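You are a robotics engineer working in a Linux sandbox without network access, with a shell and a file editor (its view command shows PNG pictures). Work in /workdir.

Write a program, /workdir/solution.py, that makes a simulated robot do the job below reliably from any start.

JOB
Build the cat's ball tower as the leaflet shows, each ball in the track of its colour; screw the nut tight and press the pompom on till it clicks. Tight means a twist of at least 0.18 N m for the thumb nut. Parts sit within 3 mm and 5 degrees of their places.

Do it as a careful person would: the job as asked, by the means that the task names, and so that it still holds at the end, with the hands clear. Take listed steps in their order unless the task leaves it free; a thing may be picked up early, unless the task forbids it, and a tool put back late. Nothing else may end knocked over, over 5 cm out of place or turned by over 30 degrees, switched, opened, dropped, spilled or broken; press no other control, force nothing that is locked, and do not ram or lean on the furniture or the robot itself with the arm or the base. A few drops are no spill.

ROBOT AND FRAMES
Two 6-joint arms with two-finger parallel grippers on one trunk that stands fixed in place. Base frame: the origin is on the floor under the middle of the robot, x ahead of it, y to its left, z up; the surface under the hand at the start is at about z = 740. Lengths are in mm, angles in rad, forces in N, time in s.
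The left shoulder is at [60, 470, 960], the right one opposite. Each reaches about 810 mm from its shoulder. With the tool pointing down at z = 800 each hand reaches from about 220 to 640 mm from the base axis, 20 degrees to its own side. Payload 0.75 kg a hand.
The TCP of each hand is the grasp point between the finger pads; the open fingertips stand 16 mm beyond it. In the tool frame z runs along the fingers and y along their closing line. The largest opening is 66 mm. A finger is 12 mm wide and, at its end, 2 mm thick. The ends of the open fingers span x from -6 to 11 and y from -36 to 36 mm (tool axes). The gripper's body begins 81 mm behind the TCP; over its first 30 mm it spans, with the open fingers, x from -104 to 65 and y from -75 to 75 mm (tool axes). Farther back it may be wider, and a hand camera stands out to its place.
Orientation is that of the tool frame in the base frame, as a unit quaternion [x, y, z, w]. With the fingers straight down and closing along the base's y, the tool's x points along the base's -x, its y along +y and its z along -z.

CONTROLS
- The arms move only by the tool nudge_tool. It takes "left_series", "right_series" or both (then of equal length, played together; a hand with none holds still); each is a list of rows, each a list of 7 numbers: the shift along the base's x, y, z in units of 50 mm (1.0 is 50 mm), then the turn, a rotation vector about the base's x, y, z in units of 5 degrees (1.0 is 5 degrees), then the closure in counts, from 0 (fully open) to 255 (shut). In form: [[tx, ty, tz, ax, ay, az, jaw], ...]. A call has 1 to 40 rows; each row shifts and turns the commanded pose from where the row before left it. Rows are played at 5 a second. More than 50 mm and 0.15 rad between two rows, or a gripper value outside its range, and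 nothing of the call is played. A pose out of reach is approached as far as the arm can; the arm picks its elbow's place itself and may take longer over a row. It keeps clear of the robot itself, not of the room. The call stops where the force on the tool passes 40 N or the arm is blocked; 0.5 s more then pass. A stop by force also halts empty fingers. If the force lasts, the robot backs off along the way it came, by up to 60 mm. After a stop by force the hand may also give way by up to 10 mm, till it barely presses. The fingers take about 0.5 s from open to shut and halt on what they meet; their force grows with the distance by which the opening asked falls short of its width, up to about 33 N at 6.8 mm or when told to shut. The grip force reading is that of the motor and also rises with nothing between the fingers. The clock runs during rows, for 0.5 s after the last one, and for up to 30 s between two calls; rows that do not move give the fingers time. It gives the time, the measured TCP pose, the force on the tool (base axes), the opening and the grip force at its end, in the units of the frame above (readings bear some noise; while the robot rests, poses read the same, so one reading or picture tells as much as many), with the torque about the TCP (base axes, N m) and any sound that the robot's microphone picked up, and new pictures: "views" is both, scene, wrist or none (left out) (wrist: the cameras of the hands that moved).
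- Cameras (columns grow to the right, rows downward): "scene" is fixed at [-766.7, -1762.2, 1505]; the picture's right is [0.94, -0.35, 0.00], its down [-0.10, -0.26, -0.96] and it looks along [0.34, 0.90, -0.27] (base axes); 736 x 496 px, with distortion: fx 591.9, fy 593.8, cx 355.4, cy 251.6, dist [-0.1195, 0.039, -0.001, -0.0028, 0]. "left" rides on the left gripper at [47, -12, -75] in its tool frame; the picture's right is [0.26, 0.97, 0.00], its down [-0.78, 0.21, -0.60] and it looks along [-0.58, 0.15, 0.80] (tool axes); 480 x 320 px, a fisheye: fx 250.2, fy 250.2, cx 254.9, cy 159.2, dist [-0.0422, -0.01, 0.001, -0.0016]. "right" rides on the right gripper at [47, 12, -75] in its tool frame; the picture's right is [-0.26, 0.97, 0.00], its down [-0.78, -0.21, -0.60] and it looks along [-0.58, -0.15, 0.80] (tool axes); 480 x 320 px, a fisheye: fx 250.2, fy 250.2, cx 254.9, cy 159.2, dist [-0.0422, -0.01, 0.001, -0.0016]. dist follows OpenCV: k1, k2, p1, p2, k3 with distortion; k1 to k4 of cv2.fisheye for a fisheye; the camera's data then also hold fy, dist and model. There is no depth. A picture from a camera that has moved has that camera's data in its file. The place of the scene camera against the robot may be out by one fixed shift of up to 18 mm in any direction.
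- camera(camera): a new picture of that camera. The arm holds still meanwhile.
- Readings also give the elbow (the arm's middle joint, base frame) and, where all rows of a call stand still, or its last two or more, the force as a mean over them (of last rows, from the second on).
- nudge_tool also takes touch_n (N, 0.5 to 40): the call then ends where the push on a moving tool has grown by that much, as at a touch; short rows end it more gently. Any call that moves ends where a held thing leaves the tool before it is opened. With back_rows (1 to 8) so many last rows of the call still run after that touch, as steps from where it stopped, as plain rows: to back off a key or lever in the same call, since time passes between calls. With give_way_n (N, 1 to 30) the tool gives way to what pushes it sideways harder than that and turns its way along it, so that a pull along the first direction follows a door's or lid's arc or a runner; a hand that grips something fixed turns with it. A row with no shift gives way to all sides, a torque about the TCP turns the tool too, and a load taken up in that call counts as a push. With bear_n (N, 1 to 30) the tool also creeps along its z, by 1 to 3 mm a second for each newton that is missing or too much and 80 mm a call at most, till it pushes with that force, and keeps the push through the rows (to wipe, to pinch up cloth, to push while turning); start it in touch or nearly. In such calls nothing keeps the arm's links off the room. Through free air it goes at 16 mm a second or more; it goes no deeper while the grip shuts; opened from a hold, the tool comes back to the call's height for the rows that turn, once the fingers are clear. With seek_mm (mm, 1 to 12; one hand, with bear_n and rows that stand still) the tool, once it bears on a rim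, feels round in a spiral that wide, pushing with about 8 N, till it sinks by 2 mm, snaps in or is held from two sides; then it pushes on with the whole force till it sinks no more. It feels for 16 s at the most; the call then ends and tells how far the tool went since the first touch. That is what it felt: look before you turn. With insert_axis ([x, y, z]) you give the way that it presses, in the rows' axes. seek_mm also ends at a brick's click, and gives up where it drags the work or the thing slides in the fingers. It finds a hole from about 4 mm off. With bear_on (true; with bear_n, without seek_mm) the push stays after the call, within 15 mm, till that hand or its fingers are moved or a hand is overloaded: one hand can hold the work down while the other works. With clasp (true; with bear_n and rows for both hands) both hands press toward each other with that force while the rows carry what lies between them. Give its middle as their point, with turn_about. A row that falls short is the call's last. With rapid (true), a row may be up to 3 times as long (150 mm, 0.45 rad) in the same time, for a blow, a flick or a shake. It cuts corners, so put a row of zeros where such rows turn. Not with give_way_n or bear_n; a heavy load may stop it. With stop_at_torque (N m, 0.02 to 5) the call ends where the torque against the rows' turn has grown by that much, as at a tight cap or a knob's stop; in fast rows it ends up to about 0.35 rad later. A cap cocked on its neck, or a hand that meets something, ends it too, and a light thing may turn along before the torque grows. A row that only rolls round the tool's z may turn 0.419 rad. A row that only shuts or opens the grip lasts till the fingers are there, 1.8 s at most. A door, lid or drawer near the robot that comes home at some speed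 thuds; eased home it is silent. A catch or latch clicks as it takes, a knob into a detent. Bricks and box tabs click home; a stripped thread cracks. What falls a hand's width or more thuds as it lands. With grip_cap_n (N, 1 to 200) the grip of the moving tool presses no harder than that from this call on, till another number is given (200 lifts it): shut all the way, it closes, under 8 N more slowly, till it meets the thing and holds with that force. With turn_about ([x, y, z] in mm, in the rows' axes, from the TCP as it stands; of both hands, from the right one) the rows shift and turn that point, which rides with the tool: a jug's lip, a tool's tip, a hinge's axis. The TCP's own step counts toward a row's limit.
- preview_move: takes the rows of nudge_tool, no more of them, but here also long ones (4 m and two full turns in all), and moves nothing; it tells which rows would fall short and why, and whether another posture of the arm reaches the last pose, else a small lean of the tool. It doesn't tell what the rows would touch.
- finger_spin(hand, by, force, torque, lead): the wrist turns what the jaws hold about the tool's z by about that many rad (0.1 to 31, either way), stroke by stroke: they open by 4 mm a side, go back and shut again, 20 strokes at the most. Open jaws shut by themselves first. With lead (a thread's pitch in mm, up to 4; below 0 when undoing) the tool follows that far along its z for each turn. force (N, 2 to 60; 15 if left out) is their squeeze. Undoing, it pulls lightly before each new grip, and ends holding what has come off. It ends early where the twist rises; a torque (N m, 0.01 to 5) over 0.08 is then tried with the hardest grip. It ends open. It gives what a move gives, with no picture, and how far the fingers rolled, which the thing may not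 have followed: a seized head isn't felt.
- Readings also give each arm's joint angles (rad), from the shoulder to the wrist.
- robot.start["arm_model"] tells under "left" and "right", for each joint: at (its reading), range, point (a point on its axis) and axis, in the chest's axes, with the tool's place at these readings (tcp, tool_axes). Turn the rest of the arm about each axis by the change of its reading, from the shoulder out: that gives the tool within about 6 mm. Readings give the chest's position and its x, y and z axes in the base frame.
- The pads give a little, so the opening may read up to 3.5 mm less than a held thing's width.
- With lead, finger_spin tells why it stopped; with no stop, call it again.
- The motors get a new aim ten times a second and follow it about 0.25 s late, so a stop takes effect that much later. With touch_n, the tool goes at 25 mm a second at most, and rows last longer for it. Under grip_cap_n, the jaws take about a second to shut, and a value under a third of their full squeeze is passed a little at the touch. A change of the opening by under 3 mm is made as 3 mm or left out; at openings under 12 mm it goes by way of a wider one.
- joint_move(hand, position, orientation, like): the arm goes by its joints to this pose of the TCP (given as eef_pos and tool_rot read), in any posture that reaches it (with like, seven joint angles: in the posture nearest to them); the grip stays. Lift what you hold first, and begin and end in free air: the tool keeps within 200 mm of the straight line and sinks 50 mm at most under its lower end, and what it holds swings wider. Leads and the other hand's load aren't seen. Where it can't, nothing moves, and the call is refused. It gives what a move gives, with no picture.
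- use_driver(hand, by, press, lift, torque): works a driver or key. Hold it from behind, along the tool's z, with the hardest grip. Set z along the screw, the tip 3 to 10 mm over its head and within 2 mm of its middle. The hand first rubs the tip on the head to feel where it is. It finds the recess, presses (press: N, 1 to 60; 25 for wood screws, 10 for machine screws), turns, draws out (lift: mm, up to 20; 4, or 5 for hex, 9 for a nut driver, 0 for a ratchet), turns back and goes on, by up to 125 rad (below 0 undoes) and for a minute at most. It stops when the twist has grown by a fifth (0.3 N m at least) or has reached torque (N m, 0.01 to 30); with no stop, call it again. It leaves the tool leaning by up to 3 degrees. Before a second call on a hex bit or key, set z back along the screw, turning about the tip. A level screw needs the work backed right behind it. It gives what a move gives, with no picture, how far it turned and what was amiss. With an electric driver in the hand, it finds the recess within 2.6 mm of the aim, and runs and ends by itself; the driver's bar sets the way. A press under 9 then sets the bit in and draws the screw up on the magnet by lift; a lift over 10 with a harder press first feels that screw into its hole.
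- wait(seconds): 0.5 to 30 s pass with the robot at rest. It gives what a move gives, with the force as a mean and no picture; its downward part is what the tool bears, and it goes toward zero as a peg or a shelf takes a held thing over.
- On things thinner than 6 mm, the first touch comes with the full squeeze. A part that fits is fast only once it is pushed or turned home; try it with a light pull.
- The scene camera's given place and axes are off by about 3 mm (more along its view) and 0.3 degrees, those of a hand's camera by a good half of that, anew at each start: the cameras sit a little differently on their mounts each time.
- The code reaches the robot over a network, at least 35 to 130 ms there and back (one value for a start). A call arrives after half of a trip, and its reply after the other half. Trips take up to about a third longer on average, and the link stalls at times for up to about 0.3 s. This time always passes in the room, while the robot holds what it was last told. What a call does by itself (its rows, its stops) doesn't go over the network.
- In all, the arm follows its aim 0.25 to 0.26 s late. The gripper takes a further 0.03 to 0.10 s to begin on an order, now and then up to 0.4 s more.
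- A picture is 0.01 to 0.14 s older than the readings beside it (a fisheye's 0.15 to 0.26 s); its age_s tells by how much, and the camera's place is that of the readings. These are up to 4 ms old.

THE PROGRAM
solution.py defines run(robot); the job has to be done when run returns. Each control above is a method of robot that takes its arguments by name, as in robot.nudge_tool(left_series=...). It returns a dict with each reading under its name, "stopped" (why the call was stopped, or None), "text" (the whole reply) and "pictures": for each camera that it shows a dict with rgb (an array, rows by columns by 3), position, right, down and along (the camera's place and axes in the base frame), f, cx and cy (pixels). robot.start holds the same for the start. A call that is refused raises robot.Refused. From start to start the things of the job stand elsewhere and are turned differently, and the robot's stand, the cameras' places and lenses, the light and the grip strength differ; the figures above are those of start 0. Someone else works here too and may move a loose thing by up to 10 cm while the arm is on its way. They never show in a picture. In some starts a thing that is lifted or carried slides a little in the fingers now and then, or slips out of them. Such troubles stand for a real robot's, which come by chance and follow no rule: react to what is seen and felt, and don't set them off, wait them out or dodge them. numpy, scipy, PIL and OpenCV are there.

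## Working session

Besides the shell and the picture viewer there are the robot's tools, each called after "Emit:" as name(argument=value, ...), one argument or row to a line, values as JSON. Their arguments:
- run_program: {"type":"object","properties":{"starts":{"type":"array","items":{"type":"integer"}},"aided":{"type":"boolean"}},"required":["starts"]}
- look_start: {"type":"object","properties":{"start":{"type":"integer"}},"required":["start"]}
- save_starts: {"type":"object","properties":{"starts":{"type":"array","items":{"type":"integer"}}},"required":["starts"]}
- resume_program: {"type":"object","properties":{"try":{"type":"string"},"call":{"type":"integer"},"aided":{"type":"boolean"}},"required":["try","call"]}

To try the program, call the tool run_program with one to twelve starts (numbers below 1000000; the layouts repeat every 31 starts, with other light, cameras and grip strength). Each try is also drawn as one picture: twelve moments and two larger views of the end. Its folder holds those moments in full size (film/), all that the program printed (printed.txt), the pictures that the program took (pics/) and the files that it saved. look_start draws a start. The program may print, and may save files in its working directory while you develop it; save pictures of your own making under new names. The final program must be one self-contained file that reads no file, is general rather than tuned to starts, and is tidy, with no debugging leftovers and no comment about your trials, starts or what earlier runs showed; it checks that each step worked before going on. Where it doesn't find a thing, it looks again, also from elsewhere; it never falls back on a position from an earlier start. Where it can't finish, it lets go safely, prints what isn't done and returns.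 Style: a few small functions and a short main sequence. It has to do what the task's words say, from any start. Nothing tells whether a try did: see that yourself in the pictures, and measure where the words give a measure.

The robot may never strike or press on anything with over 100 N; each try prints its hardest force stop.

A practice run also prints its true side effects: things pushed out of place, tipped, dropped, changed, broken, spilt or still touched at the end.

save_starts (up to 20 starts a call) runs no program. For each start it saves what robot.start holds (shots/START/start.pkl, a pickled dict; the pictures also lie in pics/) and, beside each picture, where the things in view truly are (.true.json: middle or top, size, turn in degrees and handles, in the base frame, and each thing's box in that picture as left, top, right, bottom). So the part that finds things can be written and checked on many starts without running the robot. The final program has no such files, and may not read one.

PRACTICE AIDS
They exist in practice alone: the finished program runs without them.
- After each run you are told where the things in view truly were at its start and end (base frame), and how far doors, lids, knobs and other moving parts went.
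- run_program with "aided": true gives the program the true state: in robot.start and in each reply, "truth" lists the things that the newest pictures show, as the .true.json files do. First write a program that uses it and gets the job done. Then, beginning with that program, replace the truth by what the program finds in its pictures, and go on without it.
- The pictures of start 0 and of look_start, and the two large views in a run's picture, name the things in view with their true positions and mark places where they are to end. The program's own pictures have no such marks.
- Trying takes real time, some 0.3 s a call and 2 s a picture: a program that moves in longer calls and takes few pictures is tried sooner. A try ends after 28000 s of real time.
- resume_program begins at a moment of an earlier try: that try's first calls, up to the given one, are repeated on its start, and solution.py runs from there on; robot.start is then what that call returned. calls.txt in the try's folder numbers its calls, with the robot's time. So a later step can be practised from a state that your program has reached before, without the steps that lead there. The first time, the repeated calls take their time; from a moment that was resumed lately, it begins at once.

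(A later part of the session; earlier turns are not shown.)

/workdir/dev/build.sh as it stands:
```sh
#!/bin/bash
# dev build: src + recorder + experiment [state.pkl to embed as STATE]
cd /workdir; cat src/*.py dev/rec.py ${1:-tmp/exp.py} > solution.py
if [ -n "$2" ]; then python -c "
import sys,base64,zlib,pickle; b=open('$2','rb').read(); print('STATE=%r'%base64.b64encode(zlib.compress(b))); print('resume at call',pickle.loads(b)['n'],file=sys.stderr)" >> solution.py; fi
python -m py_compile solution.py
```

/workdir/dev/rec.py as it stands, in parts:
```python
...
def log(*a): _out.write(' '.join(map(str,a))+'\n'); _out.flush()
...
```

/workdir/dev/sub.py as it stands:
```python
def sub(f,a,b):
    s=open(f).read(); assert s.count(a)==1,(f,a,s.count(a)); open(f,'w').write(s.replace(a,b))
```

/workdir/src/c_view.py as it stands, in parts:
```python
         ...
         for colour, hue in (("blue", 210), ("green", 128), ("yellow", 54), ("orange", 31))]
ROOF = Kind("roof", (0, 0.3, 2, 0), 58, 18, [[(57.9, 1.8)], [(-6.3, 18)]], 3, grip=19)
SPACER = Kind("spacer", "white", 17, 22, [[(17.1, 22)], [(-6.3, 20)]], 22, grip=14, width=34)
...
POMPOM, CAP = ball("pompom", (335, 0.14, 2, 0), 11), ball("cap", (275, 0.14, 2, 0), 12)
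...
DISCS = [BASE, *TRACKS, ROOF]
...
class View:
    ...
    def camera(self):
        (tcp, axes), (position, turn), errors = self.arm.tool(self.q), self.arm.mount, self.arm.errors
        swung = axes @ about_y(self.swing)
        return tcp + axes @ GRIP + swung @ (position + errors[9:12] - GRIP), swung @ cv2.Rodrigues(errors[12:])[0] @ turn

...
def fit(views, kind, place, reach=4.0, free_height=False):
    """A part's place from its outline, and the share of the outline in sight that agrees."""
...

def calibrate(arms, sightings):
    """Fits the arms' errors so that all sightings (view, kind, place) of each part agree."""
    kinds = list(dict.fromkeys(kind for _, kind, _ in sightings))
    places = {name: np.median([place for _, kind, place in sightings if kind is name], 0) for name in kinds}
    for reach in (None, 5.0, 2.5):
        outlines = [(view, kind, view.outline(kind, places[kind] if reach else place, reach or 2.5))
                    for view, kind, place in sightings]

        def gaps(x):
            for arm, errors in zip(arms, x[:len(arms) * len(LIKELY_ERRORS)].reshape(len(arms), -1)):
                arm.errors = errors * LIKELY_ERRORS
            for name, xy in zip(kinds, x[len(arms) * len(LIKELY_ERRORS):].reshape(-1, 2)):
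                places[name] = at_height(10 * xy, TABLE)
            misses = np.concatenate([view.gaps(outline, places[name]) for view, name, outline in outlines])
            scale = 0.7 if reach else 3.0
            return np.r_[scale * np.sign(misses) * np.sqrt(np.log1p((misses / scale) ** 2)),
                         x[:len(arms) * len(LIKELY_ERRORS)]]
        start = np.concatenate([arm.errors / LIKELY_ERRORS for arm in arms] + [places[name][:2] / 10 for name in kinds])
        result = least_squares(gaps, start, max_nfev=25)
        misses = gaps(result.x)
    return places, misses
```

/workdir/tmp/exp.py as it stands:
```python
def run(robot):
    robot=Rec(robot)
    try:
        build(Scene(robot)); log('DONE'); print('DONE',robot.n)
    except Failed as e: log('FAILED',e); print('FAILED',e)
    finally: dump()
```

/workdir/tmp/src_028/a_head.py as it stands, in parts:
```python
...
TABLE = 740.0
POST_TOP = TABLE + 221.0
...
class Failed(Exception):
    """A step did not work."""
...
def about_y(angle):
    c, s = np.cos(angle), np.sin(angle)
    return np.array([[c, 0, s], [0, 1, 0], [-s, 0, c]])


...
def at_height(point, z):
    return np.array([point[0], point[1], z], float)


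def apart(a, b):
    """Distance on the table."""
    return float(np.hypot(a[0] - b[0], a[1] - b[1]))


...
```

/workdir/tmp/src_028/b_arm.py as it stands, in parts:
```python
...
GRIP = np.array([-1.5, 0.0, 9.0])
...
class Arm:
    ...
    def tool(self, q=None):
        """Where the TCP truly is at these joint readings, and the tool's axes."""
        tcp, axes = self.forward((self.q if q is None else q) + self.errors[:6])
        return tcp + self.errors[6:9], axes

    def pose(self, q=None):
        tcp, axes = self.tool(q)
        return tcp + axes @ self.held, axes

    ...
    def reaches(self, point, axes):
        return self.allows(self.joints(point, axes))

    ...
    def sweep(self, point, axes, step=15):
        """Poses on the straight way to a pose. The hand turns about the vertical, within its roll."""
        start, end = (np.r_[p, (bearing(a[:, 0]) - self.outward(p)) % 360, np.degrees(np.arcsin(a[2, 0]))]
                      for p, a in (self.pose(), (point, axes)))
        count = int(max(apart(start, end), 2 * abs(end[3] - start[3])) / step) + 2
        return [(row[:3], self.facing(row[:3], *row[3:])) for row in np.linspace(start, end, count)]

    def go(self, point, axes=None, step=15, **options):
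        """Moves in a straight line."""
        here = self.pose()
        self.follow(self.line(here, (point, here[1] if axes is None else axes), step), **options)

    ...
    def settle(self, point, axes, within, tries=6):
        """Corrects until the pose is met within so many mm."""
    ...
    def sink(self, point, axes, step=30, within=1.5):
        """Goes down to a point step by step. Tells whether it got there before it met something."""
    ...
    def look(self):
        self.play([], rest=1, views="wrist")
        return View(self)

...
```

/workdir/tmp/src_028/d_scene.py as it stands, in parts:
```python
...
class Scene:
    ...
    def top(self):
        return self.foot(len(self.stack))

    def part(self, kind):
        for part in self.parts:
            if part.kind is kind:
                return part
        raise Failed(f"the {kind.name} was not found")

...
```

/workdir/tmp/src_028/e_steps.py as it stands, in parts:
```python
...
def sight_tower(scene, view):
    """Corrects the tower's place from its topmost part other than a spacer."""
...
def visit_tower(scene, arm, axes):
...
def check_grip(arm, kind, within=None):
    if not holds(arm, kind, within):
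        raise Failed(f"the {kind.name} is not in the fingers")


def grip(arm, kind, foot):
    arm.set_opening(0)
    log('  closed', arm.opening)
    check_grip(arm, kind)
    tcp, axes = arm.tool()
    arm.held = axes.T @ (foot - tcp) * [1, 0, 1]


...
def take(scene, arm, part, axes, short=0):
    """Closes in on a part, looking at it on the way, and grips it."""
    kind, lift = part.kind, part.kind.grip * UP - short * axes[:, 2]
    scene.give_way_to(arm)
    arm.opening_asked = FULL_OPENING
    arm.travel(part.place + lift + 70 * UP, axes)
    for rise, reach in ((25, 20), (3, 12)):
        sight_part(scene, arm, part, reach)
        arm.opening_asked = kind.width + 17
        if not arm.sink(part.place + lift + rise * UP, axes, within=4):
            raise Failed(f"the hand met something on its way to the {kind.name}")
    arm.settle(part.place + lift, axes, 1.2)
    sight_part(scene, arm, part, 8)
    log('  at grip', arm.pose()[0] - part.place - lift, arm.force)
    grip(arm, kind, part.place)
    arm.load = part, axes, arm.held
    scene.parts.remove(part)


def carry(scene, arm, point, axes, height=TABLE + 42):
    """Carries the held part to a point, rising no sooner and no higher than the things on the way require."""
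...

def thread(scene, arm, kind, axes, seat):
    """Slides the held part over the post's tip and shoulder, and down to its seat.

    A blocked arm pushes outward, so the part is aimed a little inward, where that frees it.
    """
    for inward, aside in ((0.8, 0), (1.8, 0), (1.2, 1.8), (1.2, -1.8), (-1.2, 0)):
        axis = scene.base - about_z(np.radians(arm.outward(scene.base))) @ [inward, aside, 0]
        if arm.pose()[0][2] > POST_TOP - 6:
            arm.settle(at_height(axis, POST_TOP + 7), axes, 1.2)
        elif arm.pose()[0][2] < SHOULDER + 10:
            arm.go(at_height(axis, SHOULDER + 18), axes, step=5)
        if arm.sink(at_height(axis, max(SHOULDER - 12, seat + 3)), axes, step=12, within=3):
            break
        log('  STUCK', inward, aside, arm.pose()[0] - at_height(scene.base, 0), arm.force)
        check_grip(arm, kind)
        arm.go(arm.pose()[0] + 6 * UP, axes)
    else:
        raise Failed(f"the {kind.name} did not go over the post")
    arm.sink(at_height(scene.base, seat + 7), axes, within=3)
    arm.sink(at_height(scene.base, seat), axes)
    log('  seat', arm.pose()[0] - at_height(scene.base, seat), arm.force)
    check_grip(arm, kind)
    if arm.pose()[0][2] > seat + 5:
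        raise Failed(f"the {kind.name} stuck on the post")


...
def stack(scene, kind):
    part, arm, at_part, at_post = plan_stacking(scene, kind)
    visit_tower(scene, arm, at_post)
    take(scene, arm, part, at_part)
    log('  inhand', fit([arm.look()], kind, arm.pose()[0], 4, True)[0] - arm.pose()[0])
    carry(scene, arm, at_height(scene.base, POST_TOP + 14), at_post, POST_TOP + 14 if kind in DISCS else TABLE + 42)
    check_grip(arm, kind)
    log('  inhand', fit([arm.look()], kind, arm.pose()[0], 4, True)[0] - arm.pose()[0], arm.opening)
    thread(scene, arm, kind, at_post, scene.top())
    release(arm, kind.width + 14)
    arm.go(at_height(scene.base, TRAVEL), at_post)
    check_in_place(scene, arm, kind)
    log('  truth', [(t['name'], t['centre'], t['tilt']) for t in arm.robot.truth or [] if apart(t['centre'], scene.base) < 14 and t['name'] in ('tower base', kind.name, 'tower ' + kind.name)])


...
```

View /workdir/tmp/m.png

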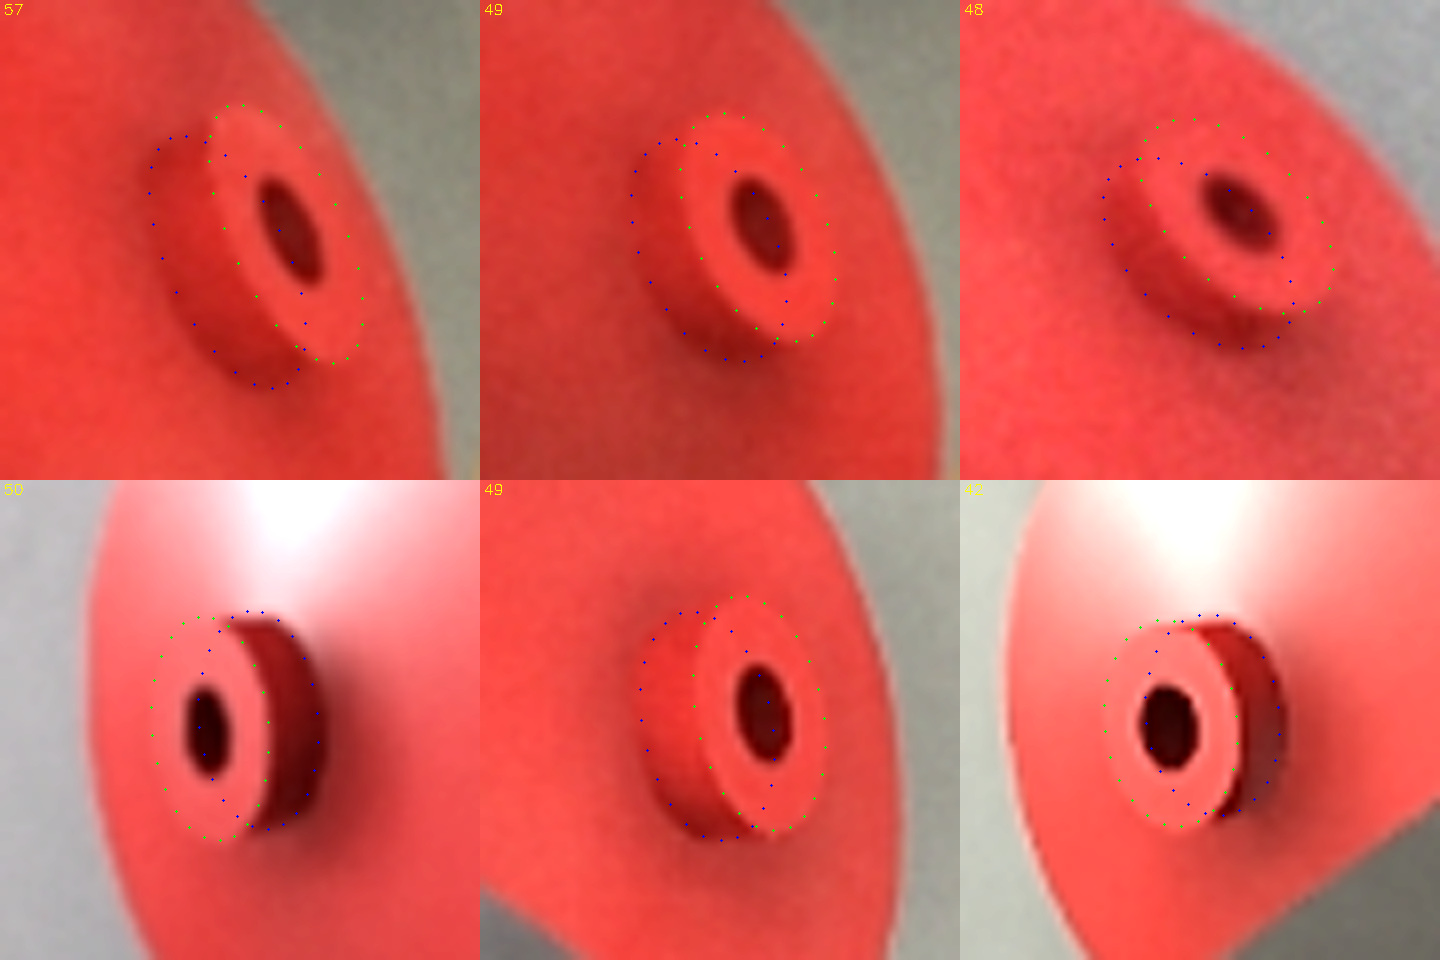

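```bash
cd /workdir && python - <<'E'
import sys; sys.path.insert(0,'dev')
from sub import sub
sub('src/c_view.py','[(-6.3, 18)]], 3, grip=19)','[(-6.3, 18)]], 3, grip=17)')
sub('src/c_view.py','''def calibrate(arms, sightings):''','''def fit_swing(view, kind, foot, swing):
    """The share of a held part's outline that agrees with a swing near this one, and that swing."""
    def gaps(x):
        view.swing = x[3]
        return np.r_[view.gaps(outline, x[:3]), 0.1 * (x[:3] - foot)]
    x = np.r_[foot, swing]
    for width in (5, 2.5, 2):
        view.swing = x[3]
        outline = view.outline(kind, x[:3], width)
        if len(outline[0]) < 12:
            return 0.0, 0.0
        result = least_squares(gaps, x, loss="cauchy", f_scale=0.35 * width)
        x = result.x
    return np.sum(np.abs(result.fun) < 1.0) / max(outline[2].sum(), 20), x[3]


def calibrate(arms, sightings):''')
sub('src/c_view.py','swung = axes @ about_y(self.swing)','swung = axes @ about_y(np.radians(self.swing))')
sub('src/e_steps.py','''    check_grip(arm, kind)
    tcp, axes = arm.tool()
    arm.held = axes.T @ (foot - tcp) * [1, 0, 1]
''','''    check_grip(arm, kind, None if kind in (CAP, POMPOM) else 2)
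    tcp, axes = arm.tool()
    arm.held = axes.T @ (foot - tcp) * [1, 0, 1]


def sight_held(arm, kind, axes):
    """Corrects where a part sits in the fingers. Returns these tool axes, tilted to keep it upright if it has swung."""
    view = arm.look()
    check_grip(arm, kind)
    foot, now = arm.pose()
    share, swing = max(fit_swing(view, kind, foot, guess) for guess in (0, 9, -9, 18, -18)) if len(kind.edges) > 1 else (0, 0)
    view.swing = swing if share > 0.7 and abs(swing) > 4.5 else 0.0
    tilted, middle = about_y(np.radians(view.swing)), arm.tool()[0] + now @ GRIP
    place, agreed = fit([view], kind, foot)
    log('  held', kind.name, 'swing %.1f (%.2f)' % (swing, share), now.T @ (place - foot), round(agreed, 2), arm.opening, 'SWUNG' * bool(view.swing))
    held = GRIP + (now @ tilted).T @ ((place if agreed > 0.6 else foot) - middle)
    # The fingers centre the part, so what is seen across them is an error of the camera's place.
    arm.errors[10] -= held[1]
    arm.held = held * [1, 0, 1]
    return axes @ tilted
''')
sub('src/e_steps.py','''    grip(arm, kind, part.place)
    arm.load = part, axes, arm.held
''','''    grip(arm, kind, part.place)
    if kind not in (CAP, POMPOM):
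        sight_held(arm, kind, axes)
    arm.load = part, axes, arm.held
''')
sub('src/e_steps.py','''def thread(scene, arm, kind, axes, seat):
    """Slides the held part over the post's tip and shoulder, and down to its seat.
''','''def bring_over_post(scene, arm, kind, axes):
    """Carries the held part over the post's tip. Returns the tool axes that hold it upright there."""
    above, upright = at_height(scene.base, POST_TOP + 14), axes
    if kind in DISCS:
        point, near = next(pose for pose in arm.sweep(above, axes)[::-1] if apart(pose[0], above) > kind.radius + 15)
        carry(scene, arm, at_height(point, above[2]), near, above[2])
        level_here = sight_held(arm, kind, near)
        upright = axes @ near.T @ level_here
        if not arm.reaches(above, upright) and not np.allclose(upright, axes):
            raise Failed(f"the {kind.name} hangs askew")
        arm.go(arm.pose()[0], level_here)
    carry(scene, arm, above, upright)
    return sight_held(arm, kind, upright)


def thread(scene, arm, kind, axes, seat):
    """Slides the held part over the post's tip and shoulder.
''')
sub('src/e_steps.py','''            arm.settle(at_height(axis, POST_TOP + 7), axes, 1.2)
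''','''            arm.settle(at_height(axis, POST_TOP + 7), axes, 1.2)
            if apart(arm.pose()[0], axis) > 5:
                break
''')
sub('src/e_steps.py','''step=12, within=3):
            break
''','''step=12, within=3):
            return
''')
sub('src/e_steps.py','''    else:
        raise Failed(f"the {kind.name} did not go over the post")
    arm.sink(at_height(scene.base, seat + 7), axes, within=3)
''','''    raise Failed(f"the {kind.name} did not go over the post")


def lower_to_seat(scene, arm, kind, axes, seat):
    arm.sink(at_height(scene.base, seat + 7), axes, within=3)
''')
sub('src/e_steps.py','''    visit_tower(scene, arm, at_post)
    take(scene, arm, part, at_part)
    log('  inhand', fit([arm.look()], kind, arm.pose()[0], 4, True)[0] - arm.pose()[0])
    carry(scene, arm, at_height(scene.base, POST_TOP + 14), at_post, POST_TOP + 14 if kind in DISCS else TABLE + 42)
    check_grip(arm, kind)
    log('  inhand', fit([arm.look()], kind, arm.pose()[0], 4, True)[0] - arm.pose()[0], arm.opening)
    thread(scene, arm, kind, at_post, scene.top())
''','''    view = visit_tower(scene, arm, at_post)
    take(scene, arm, part, at_part)
    upright = bring_over_post(scene, arm, kind, at_post)
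    sight_tower(scene, view)
    thread(scene, arm, kind, upright, scene.top())
    # From here on the post holds the part upright, and the hand has to lean clear of it.
    arm.held = GRIP + at_post.T @ upright @ (arm.held - GRIP)
    lower_to_seat(scene, arm, kind, at_post, scene.top())
''')
E
sed -n '/^def carry/,/^def put_down/p' src/e_steps.py | head -5; grep -n "teaser\|MISHAP\|CLEAR\|closed\|carry\|touch\|socket\|press\|put" runs/028_start16/out.txt | sed -n '/turn teaser 1.66/,$p' | cut -c1-200 | head -50
```

```text
def carry(scene, arm, point, axes, height=TABLE + 42):
    """Carries the held part to a point, rising no sooner and no higher than the things on the way require."""
    kind, obstacles, poses = arm.load[0].kind, scene.obstacles(), [arm.pose()]
    hand = hand_points(arm.opening) - arm.held
    load = solid(0 * UP, TEASER + 12 if kind in (CAP, POMPOM) else kind.radius, kind.height)
712:turn teaser 1.6642526612112858 cap 13 0.2848939620945197 44 -95 [ 503.03 -285.16  740.  ] 82.9376387131588
713:MISHAP the cap is no longer where it was
723:  teaser [ 669.01 -294.31  740.  ] [ 725.84 -287.54  740.  ] 57.23377469731652 6.795982247146525 [('pompom teaser', [691.0, -299.0, 751.0], -79.0, 91)]
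725:turn teaser 1.284985801269067 cap 0 0.05148015300383037 30 24 [ 520.88 -303.    740.  ] -124.8773579910138
733:  closed 27.3
734:  carry 74 [162, 162, 162, 162, 162, 162, 162, 162, 162, 162, 162, 162, 162, 162, 162, 162, 162] False
736:MISHAP the right arm was stopped
746:  teaser [ 655.53 -383.8   740.  ] [ 701.25 -350.33  740.  ] 56.66614675041781 36.20947568319041 [('pompom teaser', [672.0, -376.0, 751.0], -49.0, 91)]
748:turn teaser 1.2626340775838778 cap 13 0.17513284703754478 30 -88 [ 547.84 -330.18  740.  ] 117.78307844818632
756:  closed 20.3
757:  carry 76 [42, 42, 102, 106, 106, 106, 106, 106, 106, 106, 106, 106, 106, 106, 106, 106, 106, 106, 106] True
760:  put [-1.08 -0.15 -1.  ] [-5.5 -1.6  4.9]
764:  teaser [ 546.53 -329.26  740.  ] [ 494.92 -305.88  740.  ] 56.66687552567763 155.62849194605226 [('pompom teaser', [514.0, -324.0, 751.0], 70.0, 91)]
773:  closed 22.9
775:MISHAP the right arm was stopped
784:  teaser [ 600.77 -360.39  740.  ] [ 549.76 -337.75  740.  ] 55.81523320998456 156.06450816112437 [('pompom teaser', [568.0, -355.0, 751.0], -116.0, 91)]
793:  closed 23.2
794:  truth 47.61921301345361 [ 0.7   0.47  1.35  0.59  0.74 -0.9 ] [478.34 -22.33 974.97] [484.71 -24.3  740.  ] [('tower base', [481.0, -30.0, 850.0], -91.0, 0), ('pompom teaser', [476.0, -32.0, 101
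795:  touch [ 4.3 -1.1 -1.2] [ 0.5  0.5 10.2] 23.2
796:  touch [ 0.8 -0.6  0.4] [-2.1 -2.9  9.2] 23.2
797:  touch [ 0.2 -0.5  0.4] [-3.2 -2.   9.3] 22.9
798:  touch [2.3 0.8 0.3] [-0.1 -0.8  8.3] 22.9
799:  touch [-0.1  0.4  0.2] [-1.4 -1.3 10.4] 22.9
800:  touch [-2.1  1.9 -7.6] [1.2 1.4 5.4] 22.9
801:  socket [1.66 1.74 0.  ]
802:  press 9 [1.  0.9 0. ] [-0.8 -2.5 10.9] 22.9 []
803:  press 12 [0.9 0.8 0.2] [-1.6 -1.1 13.4] 22.9 []
805:  press 15 [ 0.7  0.3 -1.3] [-4.1 -3.7 19.2] 23.2 ['snap']
806:  truth [('tower base', [481.0, -29.0, 850.0], -91.0, 0), ('thumb nut', [481.0, -29.0, 940.0], -73.0, 0), ('pompom teaser', [481.0, -29.0, 990.0], -143.0, 0)]
```

```bash
cd /workdir && python - <<'E'
import sys; sys.path.insert(0,'dev')
from sub import sub
sub('src/e_steps.py','''next(pose for pose in arm.sweep(above, axes)[::-1] if apart(pose[0], above) > kind.radius + 15)''','''min(arm.sweep(above, axes), key=lambda pose: abs(apart(pose[0], above) - kind.radius - 25))''')
E
cat > dev/sum.sh <<'E'
#!/bin/bash
# short account of each run of a batch
for f in /workdir/runs/$1_start*/out.txt; do
echo "$(basename $(dirname $f)) stuck=$(grep -c STUCK $f) touches=$(grep -c '  touch' $f) swung=$(grep -c SWUNG $f) twist=$(grep '  turn ' $f | tail -1 | awk '{print $(NF-1)}') $(grep 'MISHAP\|CLEAR\|FAILED\|DONE' $f | cut -c1-70 | sed 's/MISHAP the//' | tr '\n' ';')"
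done
E
chmod +x dev/sum.sh; dev/build.sh && dev/sum.sh 028
```

```text
028_start10 stuck=0 touches=0 swung=0 twist=  left arm was stopped; green track is no longer where it was; green track is no longer where it was; green track is no longer where it was; green track is no longer where it was;FAILED stack green track;
028_start13 stuck=1 touches=2 swung=0 twist=0.36  right arm was stopped;DONE;
028_start16 stuck=29 touches=6 swung=0 twist=0.36  spacer did not go over the post; spacer did not go over the post; orange track did not go over the post; orange track did not go over the post; cap is no longer where it was; right arm was stopped; right arm was stopped;DONE;
028_start19 stuck=2 touches=2 swung=0 twist=0.37 DONE;
028_start2 stuck=1 touches=5 swung=0 twist=0.43 DONE;
028_start22 stuck=1 touches=2 swung=0 twist=0.34 DONE;
028_start28 stuck=1 touches=2 swung=0 twist=0.42  yellow ball is not seen in its place;DONE;
028_start5 stuck=1 touches=2 swung=0 twist=0.34  left arm was stopped;DONE;
```

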